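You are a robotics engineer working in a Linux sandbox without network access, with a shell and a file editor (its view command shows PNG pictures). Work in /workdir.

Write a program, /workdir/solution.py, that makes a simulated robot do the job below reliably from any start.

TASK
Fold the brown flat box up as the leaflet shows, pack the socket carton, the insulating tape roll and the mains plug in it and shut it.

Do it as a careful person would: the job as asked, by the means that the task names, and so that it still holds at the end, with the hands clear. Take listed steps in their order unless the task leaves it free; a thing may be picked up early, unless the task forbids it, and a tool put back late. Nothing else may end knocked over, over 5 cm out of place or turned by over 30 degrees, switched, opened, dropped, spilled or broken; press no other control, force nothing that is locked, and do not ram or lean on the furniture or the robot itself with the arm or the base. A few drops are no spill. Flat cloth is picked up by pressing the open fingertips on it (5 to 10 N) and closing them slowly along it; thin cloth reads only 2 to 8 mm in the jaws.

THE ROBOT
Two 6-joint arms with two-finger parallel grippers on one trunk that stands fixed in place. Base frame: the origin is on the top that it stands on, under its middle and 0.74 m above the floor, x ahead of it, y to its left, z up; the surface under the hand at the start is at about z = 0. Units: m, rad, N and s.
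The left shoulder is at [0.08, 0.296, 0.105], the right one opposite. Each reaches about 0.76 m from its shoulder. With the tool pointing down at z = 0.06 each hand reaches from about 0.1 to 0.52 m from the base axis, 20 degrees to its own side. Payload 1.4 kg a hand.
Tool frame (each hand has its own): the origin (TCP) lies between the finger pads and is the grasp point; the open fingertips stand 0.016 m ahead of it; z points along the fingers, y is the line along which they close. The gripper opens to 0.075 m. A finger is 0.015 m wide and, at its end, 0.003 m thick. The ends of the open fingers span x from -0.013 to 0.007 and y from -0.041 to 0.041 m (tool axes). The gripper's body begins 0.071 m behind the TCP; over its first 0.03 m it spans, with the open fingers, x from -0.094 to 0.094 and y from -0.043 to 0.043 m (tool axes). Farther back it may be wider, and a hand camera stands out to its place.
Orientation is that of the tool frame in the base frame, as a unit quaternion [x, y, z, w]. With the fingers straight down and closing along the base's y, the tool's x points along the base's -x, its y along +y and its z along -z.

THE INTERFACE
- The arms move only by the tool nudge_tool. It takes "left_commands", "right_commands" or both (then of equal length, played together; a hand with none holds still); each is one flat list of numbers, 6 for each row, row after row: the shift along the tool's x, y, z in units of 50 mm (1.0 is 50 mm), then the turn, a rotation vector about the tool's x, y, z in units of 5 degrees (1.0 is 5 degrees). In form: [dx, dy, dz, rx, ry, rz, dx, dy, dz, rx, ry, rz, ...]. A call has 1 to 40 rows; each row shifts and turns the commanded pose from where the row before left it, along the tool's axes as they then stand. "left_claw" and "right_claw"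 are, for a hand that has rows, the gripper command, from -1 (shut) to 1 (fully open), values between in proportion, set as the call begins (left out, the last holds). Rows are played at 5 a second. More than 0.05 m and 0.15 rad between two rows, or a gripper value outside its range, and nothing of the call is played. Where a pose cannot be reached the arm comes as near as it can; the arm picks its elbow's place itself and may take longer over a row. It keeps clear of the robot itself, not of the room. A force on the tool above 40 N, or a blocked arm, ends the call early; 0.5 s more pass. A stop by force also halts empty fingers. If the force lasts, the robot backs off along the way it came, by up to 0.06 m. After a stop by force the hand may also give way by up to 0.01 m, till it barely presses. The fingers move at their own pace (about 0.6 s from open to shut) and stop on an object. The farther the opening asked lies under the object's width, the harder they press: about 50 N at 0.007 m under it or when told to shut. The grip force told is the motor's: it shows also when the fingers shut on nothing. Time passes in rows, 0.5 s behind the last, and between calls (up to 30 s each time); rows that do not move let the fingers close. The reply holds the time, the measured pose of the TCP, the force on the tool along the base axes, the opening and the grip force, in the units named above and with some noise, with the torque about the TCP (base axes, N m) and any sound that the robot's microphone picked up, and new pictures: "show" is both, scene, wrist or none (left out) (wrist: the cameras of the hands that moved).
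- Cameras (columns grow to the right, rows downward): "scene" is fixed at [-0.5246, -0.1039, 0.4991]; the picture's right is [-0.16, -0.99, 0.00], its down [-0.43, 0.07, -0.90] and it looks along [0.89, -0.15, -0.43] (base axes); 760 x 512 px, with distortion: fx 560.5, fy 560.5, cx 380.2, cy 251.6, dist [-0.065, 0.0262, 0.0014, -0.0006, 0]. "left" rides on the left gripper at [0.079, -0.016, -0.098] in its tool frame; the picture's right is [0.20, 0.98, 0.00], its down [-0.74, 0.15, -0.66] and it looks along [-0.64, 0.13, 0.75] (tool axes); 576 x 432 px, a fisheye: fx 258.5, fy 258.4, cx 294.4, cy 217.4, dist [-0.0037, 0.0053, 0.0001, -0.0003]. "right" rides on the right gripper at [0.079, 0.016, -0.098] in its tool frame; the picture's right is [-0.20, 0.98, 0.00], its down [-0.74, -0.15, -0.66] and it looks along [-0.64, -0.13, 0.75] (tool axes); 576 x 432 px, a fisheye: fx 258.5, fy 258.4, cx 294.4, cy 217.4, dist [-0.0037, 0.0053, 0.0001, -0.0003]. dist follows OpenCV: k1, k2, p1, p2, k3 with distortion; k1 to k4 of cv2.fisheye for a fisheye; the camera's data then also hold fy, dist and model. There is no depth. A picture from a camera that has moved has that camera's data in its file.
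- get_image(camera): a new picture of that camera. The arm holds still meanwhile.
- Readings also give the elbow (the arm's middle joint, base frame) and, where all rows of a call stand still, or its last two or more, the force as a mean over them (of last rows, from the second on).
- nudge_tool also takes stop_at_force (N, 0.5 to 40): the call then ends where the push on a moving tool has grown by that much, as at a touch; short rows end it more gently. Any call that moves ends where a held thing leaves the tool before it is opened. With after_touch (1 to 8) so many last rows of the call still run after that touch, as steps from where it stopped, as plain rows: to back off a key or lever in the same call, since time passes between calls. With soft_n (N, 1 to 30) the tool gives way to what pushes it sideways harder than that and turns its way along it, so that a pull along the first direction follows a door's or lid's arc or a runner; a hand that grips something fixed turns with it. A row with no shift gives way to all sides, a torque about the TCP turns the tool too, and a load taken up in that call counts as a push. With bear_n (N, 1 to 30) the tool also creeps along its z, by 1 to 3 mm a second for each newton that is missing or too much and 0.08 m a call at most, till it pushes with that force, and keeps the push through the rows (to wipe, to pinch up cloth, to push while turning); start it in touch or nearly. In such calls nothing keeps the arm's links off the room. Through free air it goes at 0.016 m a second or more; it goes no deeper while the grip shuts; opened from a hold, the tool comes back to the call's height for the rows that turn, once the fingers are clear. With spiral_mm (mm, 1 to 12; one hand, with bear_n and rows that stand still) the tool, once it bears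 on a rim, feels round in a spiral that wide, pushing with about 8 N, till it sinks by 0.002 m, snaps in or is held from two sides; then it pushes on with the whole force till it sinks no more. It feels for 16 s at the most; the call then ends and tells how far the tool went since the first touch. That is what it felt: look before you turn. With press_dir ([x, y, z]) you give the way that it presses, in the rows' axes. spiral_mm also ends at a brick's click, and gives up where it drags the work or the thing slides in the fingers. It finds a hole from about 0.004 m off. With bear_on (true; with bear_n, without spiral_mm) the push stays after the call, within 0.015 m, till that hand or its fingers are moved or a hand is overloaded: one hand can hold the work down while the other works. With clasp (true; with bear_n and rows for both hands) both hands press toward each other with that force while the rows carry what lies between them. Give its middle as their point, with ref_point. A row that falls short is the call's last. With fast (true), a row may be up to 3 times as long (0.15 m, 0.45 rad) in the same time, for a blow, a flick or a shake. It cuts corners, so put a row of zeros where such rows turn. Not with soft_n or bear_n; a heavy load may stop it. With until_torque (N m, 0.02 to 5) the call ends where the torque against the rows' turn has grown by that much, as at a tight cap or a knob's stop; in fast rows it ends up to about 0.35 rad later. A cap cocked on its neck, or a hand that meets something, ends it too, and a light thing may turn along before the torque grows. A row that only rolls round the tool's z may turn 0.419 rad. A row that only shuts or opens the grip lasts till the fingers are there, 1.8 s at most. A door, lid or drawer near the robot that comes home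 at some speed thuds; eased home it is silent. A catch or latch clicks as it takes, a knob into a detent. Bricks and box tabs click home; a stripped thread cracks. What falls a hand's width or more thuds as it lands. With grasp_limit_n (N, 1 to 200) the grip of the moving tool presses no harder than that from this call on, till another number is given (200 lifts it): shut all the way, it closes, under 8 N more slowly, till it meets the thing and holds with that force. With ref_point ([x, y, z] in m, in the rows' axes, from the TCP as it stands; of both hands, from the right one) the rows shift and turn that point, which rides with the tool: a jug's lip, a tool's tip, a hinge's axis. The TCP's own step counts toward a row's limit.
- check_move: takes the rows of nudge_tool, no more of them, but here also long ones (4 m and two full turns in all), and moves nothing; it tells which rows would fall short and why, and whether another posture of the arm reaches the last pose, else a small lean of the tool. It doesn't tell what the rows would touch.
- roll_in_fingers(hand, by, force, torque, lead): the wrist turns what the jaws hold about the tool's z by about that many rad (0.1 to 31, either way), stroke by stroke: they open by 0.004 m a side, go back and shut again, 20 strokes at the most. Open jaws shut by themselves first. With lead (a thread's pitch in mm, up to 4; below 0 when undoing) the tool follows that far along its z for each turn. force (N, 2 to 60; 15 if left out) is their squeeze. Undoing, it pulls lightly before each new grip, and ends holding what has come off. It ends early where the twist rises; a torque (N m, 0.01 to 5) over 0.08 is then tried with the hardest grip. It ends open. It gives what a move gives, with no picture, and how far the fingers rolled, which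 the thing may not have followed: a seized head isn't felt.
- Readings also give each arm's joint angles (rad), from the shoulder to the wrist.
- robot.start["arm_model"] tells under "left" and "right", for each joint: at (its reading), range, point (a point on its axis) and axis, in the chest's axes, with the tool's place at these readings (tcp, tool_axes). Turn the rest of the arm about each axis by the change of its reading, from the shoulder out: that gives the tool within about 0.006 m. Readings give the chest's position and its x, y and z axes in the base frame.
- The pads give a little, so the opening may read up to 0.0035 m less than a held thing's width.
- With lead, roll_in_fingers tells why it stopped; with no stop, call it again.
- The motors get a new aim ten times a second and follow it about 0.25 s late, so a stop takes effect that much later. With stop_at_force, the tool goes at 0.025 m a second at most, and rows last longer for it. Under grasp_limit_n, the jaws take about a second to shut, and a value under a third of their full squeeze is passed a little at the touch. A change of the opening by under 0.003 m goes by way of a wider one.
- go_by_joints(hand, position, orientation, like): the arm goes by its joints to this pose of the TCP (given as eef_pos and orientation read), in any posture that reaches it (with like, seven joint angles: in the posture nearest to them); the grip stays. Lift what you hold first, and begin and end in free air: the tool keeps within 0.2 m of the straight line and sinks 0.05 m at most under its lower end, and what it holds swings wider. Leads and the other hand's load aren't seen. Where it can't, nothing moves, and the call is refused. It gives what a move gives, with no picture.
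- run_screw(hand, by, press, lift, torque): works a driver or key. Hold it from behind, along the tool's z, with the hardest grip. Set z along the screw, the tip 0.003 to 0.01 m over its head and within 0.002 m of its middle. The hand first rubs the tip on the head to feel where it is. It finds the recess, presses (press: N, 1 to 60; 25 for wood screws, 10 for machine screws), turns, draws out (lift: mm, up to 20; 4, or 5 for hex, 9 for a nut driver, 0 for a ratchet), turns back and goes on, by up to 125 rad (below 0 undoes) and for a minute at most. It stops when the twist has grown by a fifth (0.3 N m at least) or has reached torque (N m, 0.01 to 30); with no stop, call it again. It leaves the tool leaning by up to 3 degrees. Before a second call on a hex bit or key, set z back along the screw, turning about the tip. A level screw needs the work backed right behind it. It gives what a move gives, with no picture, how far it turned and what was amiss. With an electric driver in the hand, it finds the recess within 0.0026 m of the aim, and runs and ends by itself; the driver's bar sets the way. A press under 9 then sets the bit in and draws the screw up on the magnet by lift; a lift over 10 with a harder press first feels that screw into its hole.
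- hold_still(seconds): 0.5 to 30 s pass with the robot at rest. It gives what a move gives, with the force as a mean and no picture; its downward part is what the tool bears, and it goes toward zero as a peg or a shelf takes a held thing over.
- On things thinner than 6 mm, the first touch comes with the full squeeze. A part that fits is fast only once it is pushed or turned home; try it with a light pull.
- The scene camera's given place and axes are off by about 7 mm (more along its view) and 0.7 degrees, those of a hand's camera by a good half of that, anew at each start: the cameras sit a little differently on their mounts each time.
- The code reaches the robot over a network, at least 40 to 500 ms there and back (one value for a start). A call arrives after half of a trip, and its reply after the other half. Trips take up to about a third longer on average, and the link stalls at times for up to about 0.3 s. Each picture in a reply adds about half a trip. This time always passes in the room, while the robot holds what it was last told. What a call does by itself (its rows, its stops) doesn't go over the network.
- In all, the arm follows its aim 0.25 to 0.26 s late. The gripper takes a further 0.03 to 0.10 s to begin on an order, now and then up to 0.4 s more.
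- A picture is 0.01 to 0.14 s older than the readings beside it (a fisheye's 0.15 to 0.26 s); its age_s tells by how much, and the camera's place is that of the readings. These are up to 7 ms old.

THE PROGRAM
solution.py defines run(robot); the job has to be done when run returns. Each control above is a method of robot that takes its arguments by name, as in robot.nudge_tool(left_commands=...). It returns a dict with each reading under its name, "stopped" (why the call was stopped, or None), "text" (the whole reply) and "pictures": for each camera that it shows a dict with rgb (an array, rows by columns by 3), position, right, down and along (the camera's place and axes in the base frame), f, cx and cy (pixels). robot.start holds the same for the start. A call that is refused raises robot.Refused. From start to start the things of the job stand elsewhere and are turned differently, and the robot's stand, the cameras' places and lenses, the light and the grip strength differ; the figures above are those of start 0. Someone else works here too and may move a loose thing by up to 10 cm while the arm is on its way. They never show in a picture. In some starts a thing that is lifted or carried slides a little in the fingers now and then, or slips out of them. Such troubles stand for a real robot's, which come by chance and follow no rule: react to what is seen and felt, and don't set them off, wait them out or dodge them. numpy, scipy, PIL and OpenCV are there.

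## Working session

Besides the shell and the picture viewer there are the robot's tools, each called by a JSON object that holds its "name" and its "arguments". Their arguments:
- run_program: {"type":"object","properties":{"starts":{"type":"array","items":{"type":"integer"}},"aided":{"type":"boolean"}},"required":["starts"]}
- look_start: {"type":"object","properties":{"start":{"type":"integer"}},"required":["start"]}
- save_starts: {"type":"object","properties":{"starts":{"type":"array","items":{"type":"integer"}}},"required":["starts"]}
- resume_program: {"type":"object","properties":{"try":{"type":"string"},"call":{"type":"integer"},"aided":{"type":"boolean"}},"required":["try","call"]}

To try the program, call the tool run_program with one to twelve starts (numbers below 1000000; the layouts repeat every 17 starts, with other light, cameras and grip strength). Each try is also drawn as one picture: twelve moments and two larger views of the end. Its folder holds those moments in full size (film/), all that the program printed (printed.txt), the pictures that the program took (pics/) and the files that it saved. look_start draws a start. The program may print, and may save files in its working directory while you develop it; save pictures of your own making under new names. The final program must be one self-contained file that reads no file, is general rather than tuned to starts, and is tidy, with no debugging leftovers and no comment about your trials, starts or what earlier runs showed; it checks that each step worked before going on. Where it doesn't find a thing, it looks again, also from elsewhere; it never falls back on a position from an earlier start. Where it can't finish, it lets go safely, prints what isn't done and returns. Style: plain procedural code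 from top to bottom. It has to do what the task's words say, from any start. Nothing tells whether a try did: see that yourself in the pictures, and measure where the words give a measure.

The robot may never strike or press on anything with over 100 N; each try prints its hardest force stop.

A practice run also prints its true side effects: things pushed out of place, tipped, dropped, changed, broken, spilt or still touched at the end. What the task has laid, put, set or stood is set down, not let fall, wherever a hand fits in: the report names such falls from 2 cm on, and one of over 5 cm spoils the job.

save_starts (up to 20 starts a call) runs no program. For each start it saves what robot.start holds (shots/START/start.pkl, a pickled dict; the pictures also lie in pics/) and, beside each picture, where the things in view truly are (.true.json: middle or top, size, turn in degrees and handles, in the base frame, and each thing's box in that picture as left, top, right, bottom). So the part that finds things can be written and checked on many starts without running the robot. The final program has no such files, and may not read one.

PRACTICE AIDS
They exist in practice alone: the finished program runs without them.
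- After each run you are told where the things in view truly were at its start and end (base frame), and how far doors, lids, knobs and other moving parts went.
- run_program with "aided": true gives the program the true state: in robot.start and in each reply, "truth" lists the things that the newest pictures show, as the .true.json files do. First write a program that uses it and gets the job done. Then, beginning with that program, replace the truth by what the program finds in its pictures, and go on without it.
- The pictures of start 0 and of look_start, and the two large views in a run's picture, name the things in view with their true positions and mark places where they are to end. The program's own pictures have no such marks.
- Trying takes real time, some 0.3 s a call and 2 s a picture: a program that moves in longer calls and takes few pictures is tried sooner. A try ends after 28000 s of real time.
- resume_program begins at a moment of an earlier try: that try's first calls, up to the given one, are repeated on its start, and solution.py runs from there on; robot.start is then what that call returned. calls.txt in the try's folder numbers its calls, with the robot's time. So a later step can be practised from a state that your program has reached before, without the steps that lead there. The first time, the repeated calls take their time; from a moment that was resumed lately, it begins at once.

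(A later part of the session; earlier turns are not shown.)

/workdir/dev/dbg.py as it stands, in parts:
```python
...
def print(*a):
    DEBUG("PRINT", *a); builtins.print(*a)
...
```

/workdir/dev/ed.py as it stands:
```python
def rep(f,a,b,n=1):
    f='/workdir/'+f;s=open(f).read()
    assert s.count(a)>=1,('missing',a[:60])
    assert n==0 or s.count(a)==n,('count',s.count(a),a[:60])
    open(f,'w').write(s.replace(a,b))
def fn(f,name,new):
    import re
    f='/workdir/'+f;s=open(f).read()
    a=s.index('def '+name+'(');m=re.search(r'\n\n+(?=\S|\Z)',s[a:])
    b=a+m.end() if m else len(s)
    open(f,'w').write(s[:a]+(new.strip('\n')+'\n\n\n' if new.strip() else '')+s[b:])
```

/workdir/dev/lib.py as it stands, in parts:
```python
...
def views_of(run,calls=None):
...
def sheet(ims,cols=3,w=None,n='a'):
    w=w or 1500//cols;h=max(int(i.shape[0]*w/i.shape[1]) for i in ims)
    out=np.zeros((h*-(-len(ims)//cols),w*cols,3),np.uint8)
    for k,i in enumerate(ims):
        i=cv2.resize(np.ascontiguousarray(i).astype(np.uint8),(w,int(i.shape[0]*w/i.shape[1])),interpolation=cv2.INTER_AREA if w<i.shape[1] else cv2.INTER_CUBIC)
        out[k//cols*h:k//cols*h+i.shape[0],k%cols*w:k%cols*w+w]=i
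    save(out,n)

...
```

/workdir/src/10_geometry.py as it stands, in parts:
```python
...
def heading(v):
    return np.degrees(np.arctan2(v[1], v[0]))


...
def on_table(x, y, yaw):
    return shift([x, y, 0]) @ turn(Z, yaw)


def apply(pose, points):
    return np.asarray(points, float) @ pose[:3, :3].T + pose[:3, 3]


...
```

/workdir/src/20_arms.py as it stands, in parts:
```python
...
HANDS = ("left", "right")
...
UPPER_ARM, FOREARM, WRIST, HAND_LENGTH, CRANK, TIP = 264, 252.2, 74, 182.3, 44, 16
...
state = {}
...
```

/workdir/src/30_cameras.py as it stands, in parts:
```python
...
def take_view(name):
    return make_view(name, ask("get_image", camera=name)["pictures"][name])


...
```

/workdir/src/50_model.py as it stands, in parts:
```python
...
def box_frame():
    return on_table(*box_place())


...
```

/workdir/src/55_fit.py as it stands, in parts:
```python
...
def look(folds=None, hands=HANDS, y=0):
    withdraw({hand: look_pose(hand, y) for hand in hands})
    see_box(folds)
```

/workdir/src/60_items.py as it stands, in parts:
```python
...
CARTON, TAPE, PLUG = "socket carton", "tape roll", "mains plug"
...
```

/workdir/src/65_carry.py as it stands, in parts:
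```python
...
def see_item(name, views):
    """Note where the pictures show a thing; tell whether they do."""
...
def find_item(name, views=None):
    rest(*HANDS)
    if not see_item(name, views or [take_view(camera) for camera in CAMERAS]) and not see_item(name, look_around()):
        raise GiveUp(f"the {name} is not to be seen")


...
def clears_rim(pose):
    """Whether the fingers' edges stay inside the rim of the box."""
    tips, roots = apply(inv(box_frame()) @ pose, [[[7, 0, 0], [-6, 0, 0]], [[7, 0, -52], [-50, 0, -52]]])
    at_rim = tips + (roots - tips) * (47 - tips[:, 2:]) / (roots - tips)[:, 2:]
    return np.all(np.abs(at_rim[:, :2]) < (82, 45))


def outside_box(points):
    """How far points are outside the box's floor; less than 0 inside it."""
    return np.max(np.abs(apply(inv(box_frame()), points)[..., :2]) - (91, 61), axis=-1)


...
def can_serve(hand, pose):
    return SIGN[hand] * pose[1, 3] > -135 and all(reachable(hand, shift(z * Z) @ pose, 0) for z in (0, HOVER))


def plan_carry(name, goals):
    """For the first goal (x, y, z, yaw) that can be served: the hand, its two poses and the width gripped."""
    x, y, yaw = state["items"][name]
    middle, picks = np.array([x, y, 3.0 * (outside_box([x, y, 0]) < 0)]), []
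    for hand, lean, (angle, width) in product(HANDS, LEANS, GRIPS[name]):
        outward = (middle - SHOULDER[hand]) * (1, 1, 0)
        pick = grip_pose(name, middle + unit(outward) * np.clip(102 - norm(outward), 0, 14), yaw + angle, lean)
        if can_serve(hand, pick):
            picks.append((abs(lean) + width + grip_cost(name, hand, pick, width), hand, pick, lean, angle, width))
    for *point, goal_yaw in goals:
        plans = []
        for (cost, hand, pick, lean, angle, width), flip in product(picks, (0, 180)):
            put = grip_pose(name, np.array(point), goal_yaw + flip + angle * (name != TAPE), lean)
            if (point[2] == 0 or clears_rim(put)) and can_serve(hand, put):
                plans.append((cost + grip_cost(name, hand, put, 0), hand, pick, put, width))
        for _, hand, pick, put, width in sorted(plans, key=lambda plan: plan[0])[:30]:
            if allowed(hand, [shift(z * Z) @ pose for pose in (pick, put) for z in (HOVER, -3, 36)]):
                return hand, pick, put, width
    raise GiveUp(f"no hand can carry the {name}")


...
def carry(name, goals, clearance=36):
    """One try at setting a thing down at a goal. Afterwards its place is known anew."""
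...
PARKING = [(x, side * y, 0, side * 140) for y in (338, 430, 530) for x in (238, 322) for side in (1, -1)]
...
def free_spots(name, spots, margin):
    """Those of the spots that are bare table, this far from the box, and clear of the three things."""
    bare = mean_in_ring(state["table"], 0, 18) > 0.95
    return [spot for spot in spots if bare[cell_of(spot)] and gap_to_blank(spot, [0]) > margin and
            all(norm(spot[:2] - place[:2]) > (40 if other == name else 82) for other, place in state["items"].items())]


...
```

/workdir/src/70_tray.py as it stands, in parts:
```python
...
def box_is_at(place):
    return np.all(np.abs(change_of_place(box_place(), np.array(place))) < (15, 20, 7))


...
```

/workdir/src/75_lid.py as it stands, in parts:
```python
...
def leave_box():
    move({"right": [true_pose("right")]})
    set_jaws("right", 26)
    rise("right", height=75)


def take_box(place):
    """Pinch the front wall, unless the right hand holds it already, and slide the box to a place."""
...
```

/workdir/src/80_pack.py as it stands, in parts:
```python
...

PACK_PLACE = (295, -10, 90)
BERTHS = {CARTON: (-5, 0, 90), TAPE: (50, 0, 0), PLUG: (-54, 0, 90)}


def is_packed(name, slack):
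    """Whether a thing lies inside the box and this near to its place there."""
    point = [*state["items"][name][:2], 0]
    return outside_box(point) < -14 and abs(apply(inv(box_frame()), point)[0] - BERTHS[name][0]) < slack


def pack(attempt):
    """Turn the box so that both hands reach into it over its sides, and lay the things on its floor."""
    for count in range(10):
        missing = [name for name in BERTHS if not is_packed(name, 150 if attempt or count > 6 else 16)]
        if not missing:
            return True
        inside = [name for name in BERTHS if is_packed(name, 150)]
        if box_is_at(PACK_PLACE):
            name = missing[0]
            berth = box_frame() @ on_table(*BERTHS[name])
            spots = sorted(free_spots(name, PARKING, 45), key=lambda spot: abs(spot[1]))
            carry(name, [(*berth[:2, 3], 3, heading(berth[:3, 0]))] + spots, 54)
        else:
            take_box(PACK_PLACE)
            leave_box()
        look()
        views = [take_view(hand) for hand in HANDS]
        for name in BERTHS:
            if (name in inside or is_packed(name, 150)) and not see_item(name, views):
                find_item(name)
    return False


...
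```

```bash
cd /workdir && ./sec 090_start12 'fold_side.-1' 130 | head -24; for s in 12 23; do ./sec 090_start$s 'pack' 150 | grep -vE "item|fit|~.*brown"; done; for d in runs/090*; do echo $d drags $(grep -c ^drag $d/log.txt) carries $(grep -c ^carry $d/log.txt) unseen $(grep -c unseen $d/log.txt); grep -E '^   [!?]' $d/log.txt | grep -v click | cut -c1-170 | head -5; done; grep MARK runs/090_start12/log.txt | cut -c6- | tr '\n' ';'
```

```text
MARK fold_side(-1, 0) 150 t 329.5
155 push r[-121 7 29.0] F[1 2 0] o34.0 | Rs=84 Rf=-1 Rb=-1  
156 lift r[-106 0 60.1] F[1 -1 -1] o34.0 |   
159 bend 30 out 37.0 at 29 r[-117 -0 33.7] F[-3 -2 -4] o33.9 |   
160 bend 55 out 40.0 at 61 r[-105 2 50.8] F[-5 -4 -3] o33.9 |   
161 bend 80 out 39.7 at 82 r[-90 3 54.7] F[-3 -5 -2] o33.9 |   
162 bend 110 out 34.4 at 107 r[-72 1 46.8] F[-2 3 -2] o33.9 |   
163 bend 148 out 20.3 at 155 r[-61 3 20.0] F[-1 -5 -2] o33.9 |   
172 fit [247.5  -0.6  91.6] err [ 1.3 -1.8 -0.1] Ls=1(1)
MARK fold_side(-1, 1) 172 t 400.6
177 push r[-128 3 18.8] F[-13 -2 0] o34.2 |   
178 lift r[-107 1 59.3] F[-2 -3 -1] o33.9 | Ls=10  
181 bend 30 out 36.9 at 22 r[-119 -1 29.9] F[-5 0 1] o34.4 | Ls=23  
182 bend 55 out 35.3 at 44 r[-110 -1 40.5] F[-5 0 -4] o34.5 | Ls=44  
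183 bend 80 out 33.4 at 68 r[-96 -0 46.2] F[-5 -0 -3] o34.4 | Ls=68  
184 bend 110 out 28.7 at 97 r[-78 -0 41.9] F[-6 0 -1] o34.0 | Ls=96  
185 bend 148 out 29.6 at 137 r[-58 -1 32.1] F[-8 -3 7] o34.0 | Ls=137 Lf=-4 Lb=-4  
194 fit [248.2   0.1  91.7] err [ 2.  -1.1  0.1] Ls=86(82)
MARK pack(0,) 370 t 1006.9
372 slid r[-20 -58 17.4] F[1 -3 2] o8.7 |   tilt 1
carry socket carton right [ 292.5 -361.5    4. ] [ 0.  0. -1.] 34 off [ 0.9 -0.9  1.9]
   ~ 390 socket carton [0.278, -0.362, 0.013] -> [0.346, -0.21, 0.065] 
  held 33.0 sag 2.3513908359746907
   ~ 391 socket carton [0.346, -0.21, 0.065] -> [0.295, -0.019, 0.069] 
   ~ 392 socket carton [0.295, -0.019, 0.069] -> [0.295, -0.019, 0.017] 
392 put r[-7 -1 8.1] F[-2 2 0] o33.0 | iw=98  
carry tape roll left [323. 338.   4.] [ 0.  0. -1.] 57 off [ 1.2 -0.4  3.1]
   ~ 410 insulating tape roll [0.33, 0.331, 0.009] -> [0.354, 0.215, 0.058] 
  held 55.7 sag 4.057702567276266
   ~ 411 insulating tape roll [0.354, 0.215, 0.058] -> [0.297, 0.037, 0.067] 1
   ~ 412 insulating tape roll [0.297, 0.037, 0.067] -> [0.298, 0.037, 0.012] 
412 put l[50 -0 8.4] F[-0 -1 1] o55.7 |   
   ~ 428 mains plug [0.244, 0.336, 0.01] -> [0.204, 0.277, 0.01] 
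carry mains plug left [242. 337.   4.] [ 0.  0. -1.] 60 off [0.8 0.5 1.2]
   ! 442 [('left hand would fall short', "row 6, 7, 8, 9, 10, 11, 12, 13, 14, 15, 16, 17, 18, 19, 20, 21, 22, 23, 24 (row 6: the arm would meet the ro
carry mains plug left [202.  278.7   5.5] [ 0.1 -0.2 -1. ] 60 off [0.  0.9 1. ]
   ~ 448 mains plug [0.205, 0.278, 0.01] -> [0.299, 0.135, 0.062] 3
  held 42.5 sag 2.305434373933508
   ~ 449 mains plug [0.299, 0.135, 0.062] -> [0.29, -0.067, 0.065] 1
   ~ 450 mains plug [0.29, -0.067, 0.065] -> [0.289, -0.068, 0.016] 1
450 put l[-53 1 11.9] F[-0 -0 2] o42.5 |   
  unseen tape roll 0.33
  unseen tape roll 0.21
MARK pack(0,) 368 t 911.9
369 slid r[-20 -58 15.6] F[-3 7 -2] o8.5 |   tilt 1
carry socket carton right [ 269. -409.    4.] [ 0.  0. -1.] 34 off [ 0.3 -0.6  0.1]
   ~ 387 socket carton [0.262, -0.411, 0.013] -> [0.344, -0.217, 0.062] 1
  held 33.099999999999994 sag 4.3989091778891805
   ~ 388 socket carton [0.344, -0.217, 0.062] -> [0.307, -0.021, 0.072] 
   ~ 389 socket carton [0.307, -0.021, 0.072] -> [0.304, -0.022, 0.017] 1
389 put r[-6 -0 5.8] F[-0 -0 -0] o33.1 |   
carry tape roll left [325. 338.   4.] [ 0.  0. -1.] 57 off [ 0.2 -1.2  1.5]
   ~ 407 insulating tape roll [0.336, 0.328, 0.009] -> [0.36, 0.214, 0.06] 
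  held 54.800000000000004 sag 2.1985075335877653
   ~ 408 insulating tape roll [0.36, 0.214, 0.06] -> [0.302, 0.033, 0.066] 1
   ~ 409 insulating tape roll [0.302, 0.033, 0.066] -> [0.301, 0.034, 0.012] 1
409 put l[49 2 7.8] F[0 -0 0] o54.7 |   
carry mains plug left [241. 340.   4.] [ 0.  0. -1.] 60 off [-0.4 -1.6  1.4]
   ~ 427 mains plug [0.247, 0.336, 0.01] -> [0.341, 0.126, 0.064] 1
  held 43.6 sag 1.2293580683972465
   ~ 428 mains plug [0.341, 0.126, 0.064] -> [0.295, -0.07, 0.067] 
   ~ 429 mains plug [0.295, -0.07, 0.067] -> [0.295, -0.072, 0.019] 1
429 put l[-58 -0 12.5] F[-5 -4 1] o43.6 |   
runs/090_start0 drags 4 carries 5 unseen 0
   ! 56 [('stopped', 'stopped in row 7 (left hand): the arm was blocked; the commanded pose is now the measured one'), ('stopped in row 7 (left hand)', 'the arm was block
   ! 285 [('stopped', 'stopped in row 4 (right hand): the held thing left the tool; the commanded pose is now the measured one'), ('stopped in row 4 (right hand)', 'the h
   ! 287 [('stopped', 'stopped in row 6 (right hand): the held thing left the tool; the commanded pose is now the measured one'), ('stopped in row 6 (right hand)', 'the h
runs/090_start12 drags 1 carries 6 unseen 2
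   ! 286 [('stopped', 'stopped in row 3 (right hand): the held thing left the tool; the commanded pose is now the measured one'), ('stopped in row 3 (right hand)', 'the h
   ! 442 [('left hand would fall short', "row 6, 7, 8, 9, 10, 11, 12, 13, 14, 15, 16, 17, 18, 19, 20, 21, 22, 23, 24 (row 6: the arm would meet the robot's body; short by
runs/090_start15 drags 2 carries 5 unseen 2
runs/090_start21 drags 2 carries 7 unseen 0
   ! 305 [('stopped', 'stopped in row 6 (right hand): the held thing left the tool; the commanded pose is now the measured one'), ('stopped in row 6 (right hand)', 'the h
   ! 306 [('stopped', 'stopped in row 3 (right hand): the held thing left the tool; the commanded pose is now the measured one'), ('stopped in row 3 (right hand)', 'the h
runs/090_start23 drags 3 carries 5 unseen 0
   ! 24 [('left hand out of reach, approached as far as the arm can', "row 4 (row 4: the arm would meet the robot's body; short by 0.011 m and 0.035 rad)")]
prepare(0,) 0 t 0.0;fold_side(1, 0) 128 t 253.2;fold_side(-1, 0) 150 t 329.5;fold_side(-1, 1) 172 t 400.6;fold_ears(0,) 194 t 471.6;turn_box(0,) 226 t 591.6;crease_front(0,) 237 t 616.7;lock_front(0,) 275 t 711.4;raise_lid(0,) 307 t 776.8;fold_tab('right wing', 0) 323 t 813.1;fold_tab('left wing', 0) 338 t 876.6;fold_tab('flap', 0) 354 t 943.5;pack(0,) 370 t 1006.9;shut(0,) 479 t 1218.1;end 526 t 1351.9;
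```

```bash
cd /workdir && ./sec 090_start0 'prepare' 260 | grep -vE "^calib|^ \[|^survey" | head -32; sed -n 48,62p runs/090_start0/calls.txt | cut -c1-60 | tr '\n' ';'; python3 - <<'E'
exec(open('dev/lib.py').read())
vs=views_of('090_start0',range(40,70)); print([(v['call'],v['name']) for v in vs])
sheet([v['raw'] for v in vs if v['name']!='right'][-4:],4,350)
E
```

```text
MARK prepare(0,) 0 t 0.0
blank [ 315. -320. -138.] 0.92 [ 294. -321. -137.]
blank [ 315. -320. -138.] 0.91 [ 294. -321. -137.]
gauge [-14.5  -7.5  -1.2]
  item 46 socket carton [  42.5 -104.   -71. ] 0.70 err [ -2.7   0.4 179.2]
  item 47 tape roll [ 507.5 -603.    10. ] 0.59 err [  1.8  -2.6 -78.8]
  item 48 mains plug [ 576. -363.  -30.] 0.98 err [  5.1  -3.2 178.2]
  item 52 socket carton [  45.5 -104.5  -70. ] 0.72 err [   0.3   -0.1 -179.8]
carry socket carton left [  44.  -105.     5.5] [-0.2 -0.1 -1. ] 56 off [-2.1 -0.4  2.9]
   ~ 55 socket carton [0.055, -0.101, 0.013] -> [0.299, 0.192, 0.047] 2
  held 55.1 sag 2.937162553048317
   ~ 56 socket carton [0.299, 0.192, 0.047] -> [0.279, 0.272, 0.051] 2
   ! 56 [('stopped', 'stopped in row 7 (left hand): the arm was blocked; the commanded pose is now the measured one'), ('stopped in row 7 (left hand)', 'the arm was blocked; the commanded pose is now the measured one')]
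   ~ 57 socket carton [0.279, 0.272, 0.051] -> [0.057, -0.101, 0.051] 1
   ~ 60 socket carton [0.057, -0.101, 0.051] -> [0.057, -0.1, 0.015] 1
  item 64 socket carton [  48.  -102.5  -70. ] 0.68 err [   1.7   -0.1 -179.8]
  item 71 socket carton [  47. -102.  -70.] 0.78 err [   0.7    0.4 -179.8]
carry socket carton left [  47. -102.    4.] [ 0.  0. -1.] 56 off [-1.   0.1  3.2]
   ~ 74 socket carton [0.056, -0.099, 0.013] -> [0.297, 0.191, 0.049] 
  held 55.0 sag 0.1780584743914062
   ~ 75 socket carton [0.297, 0.191, 0.049] -> [0.241, 0.343, 0.048] 
   ~ 76 socket carton [0.241, 0.343, 0.048] -> [0.239, 0.345, 0.013] 
76 put l[-413 -525 7.3] F[-0 0 6] o55.0 |   
  item 80 socket carton [238. 339. -39.] 0.72 err [  -0.8    0.5 -178.8]
   ~ 84 brown flat box [0.294, -0.321, 0.002] -> [0.289, -0.209, 0.002] 
drag [-12.3 137.1 -55. ] 6
blank [ 275. -215. -180.] 0.87 [ 276.9 -216.4  178.8]
   ~ 91 brown flat box [0.289, -0.209, 0.002] -> [0.282, -0.104, 0.002] 
drag [-15.3 131.4 -55. ] 11.0
blank [ 275. -110.  141.] 0.91 [ 272.1 -111.3  139.8]
   ~ 98 brown flat box [0.282, -0.104, 0.002] -> [0.253, -0.013, 0.002] 
drag [-27.  118.6 -55. ] 16.0
48 70.7 s nudge_tool;49 73.1 s nudge_tool;50 73.2 s check_move;51 77.2 s nudge_tool;52 77.3 s get_image;53 79.2 s nudge_tool;54 80.8 s nudge_tool;55 85.6 s nudge_tool;56 87.4 s nudge_tool;57 91.1 s nudge_tool;58 91.9 s go_by_joints;59 93.1 s hold_still;60 94.5 s nudge_tool;61 96.3 s nudge_tool;62 97.8 s nudge_tool;[(40, 'right'), (43, 'scene'), (44, 'left'), (45, 'right'), (52, 'left'), (64, 'left')]
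```

View /workdir/v/a.png

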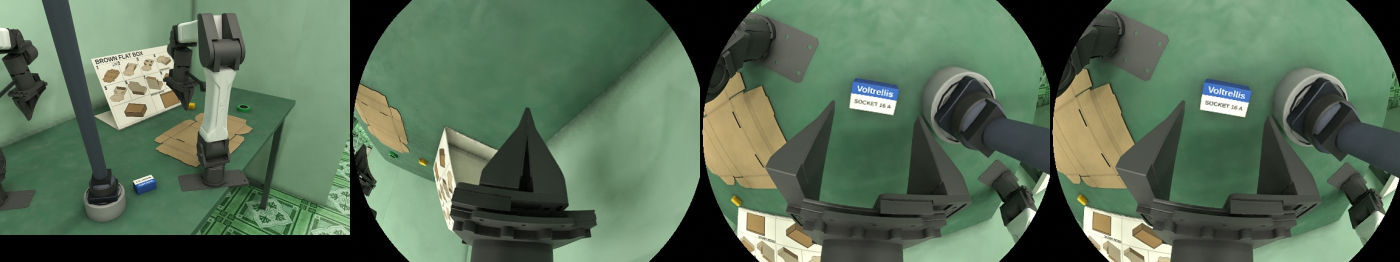

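```bash
cd /workdir/dev && python3 - <<'E'
exec(open('ed.py').read())
f='src/65_carry.py'
rep(f,'''def outside_box(points):''','''def leans_out(pose):
    """Whether the wrist stands far out beyond the fingertips, where a wall may be."""
    tip, wrist = norm(apply(pose, [[0, 0, 0], [-CRANK, 0, -230]])[:, :2] - (150, 0), axis=1)
    return wrist > max(tip + 55, 380)


def outside_box(points):''')
rep(f,'''            if (point[2] == 0 or clears_rim(put)) and can_serve(hand, put):''','''            if (clears_rim(put) if point[2] else not leans_out(put)) and can_serve(hand, put):''')
f='src/80_pack.py'
rep(f,'''PACK_PLACE = (295, -10, 90)
BERTHS = {CARTON: (-5, 0, 90), TAPE: (50, 0, 0), PLUG: (-54, 0, 90)}''','''PACK_PLACE = (290, -5, 90)
BERTHS = {CARTON: (-56, 90), TAPE: (-2, 0), PLUG: (54, 90)}''')
fn(f,'is_packed','''def berth_pose(name):
    """A thing's place on the box's floor; the row is mirrored if the things come from the other sides."""
    x, yaw = BERTHS[name]
    return box_frame() @ on_table(x * state["row"], 0, yaw)


def is_packed(name, slack=180):
    """Whether a thing lies inside the box and, along the row, this near to its place."""
    point = np.r_[state["items"][name][:2], 0]
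    return outside_box(point) < -14 and abs((point - berth_pose(name)[:3, 3]) @ box_frame()[:3, 0]) < slack
''')
fn(f,'pack','''def pack(attempt):
    """Turn the box so that both hands reach into it over its sides, and lay the things on its floor."""
    state.setdefault("row", 1 if state["items"][CARTON][1] < state["items"][PLUG][1] else -1)
    for count in range(10):
        inside = list(filter(is_packed, BERTHS))
        missing = [name for name in BERTHS if not is_packed(name, 180 if attempt or count > 6 else 16)]
        if not missing:
            return True
        if box_is_at(PACK_PLACE):
            name, berth = missing[0], berth_pose(missing[0])
            spots = sorted(free_spots(name, PARKING, 45), key=lambda spot: abs(spot[1]))
            carry(name, [(*berth[:2, 3], 3, heading(berth[:3, 0]))] + spots, 54)
        else:
            take_box(PACK_PLACE)
            leave_box()
        look()
        views = [take_view(hand) for hand in HANDS]
        for name in BERTHS:
            if (name in inside or is_packed(name)) and not see_item(name, views):
                find_item(name)
    return False
''')
E
cd ..; ./mk dev/e3.py; cat > nm <<'E'
#!/bin/bash
# near misses
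for d in /workdir/runs/$1*; do echo "$(basename $d) drags $(grep -c ^drag $d/log.txt) carries $(grep -c ^carry $d/log.txt) unseen $(grep -c unseen $d/log.txt) tucks $(grep -c ' touch ' $d/log.txt) milk $(grep -c ' milk' $d/log.txt) press $(grep -c ' press ' $d/log.txt) puts $(./sec $(basename $d) pack | grep ' put ' | sed -E 's/.*put ([^]]*]).*/\1/' | tr '\n' ' ')"; grep -E '^   [!?]' $d/log.txt | grep -vE 'click|would fall|right hand\): the held' | cut -c1-150 | head -4; done
E
chmod +x nm
```

```text
(no output)
```

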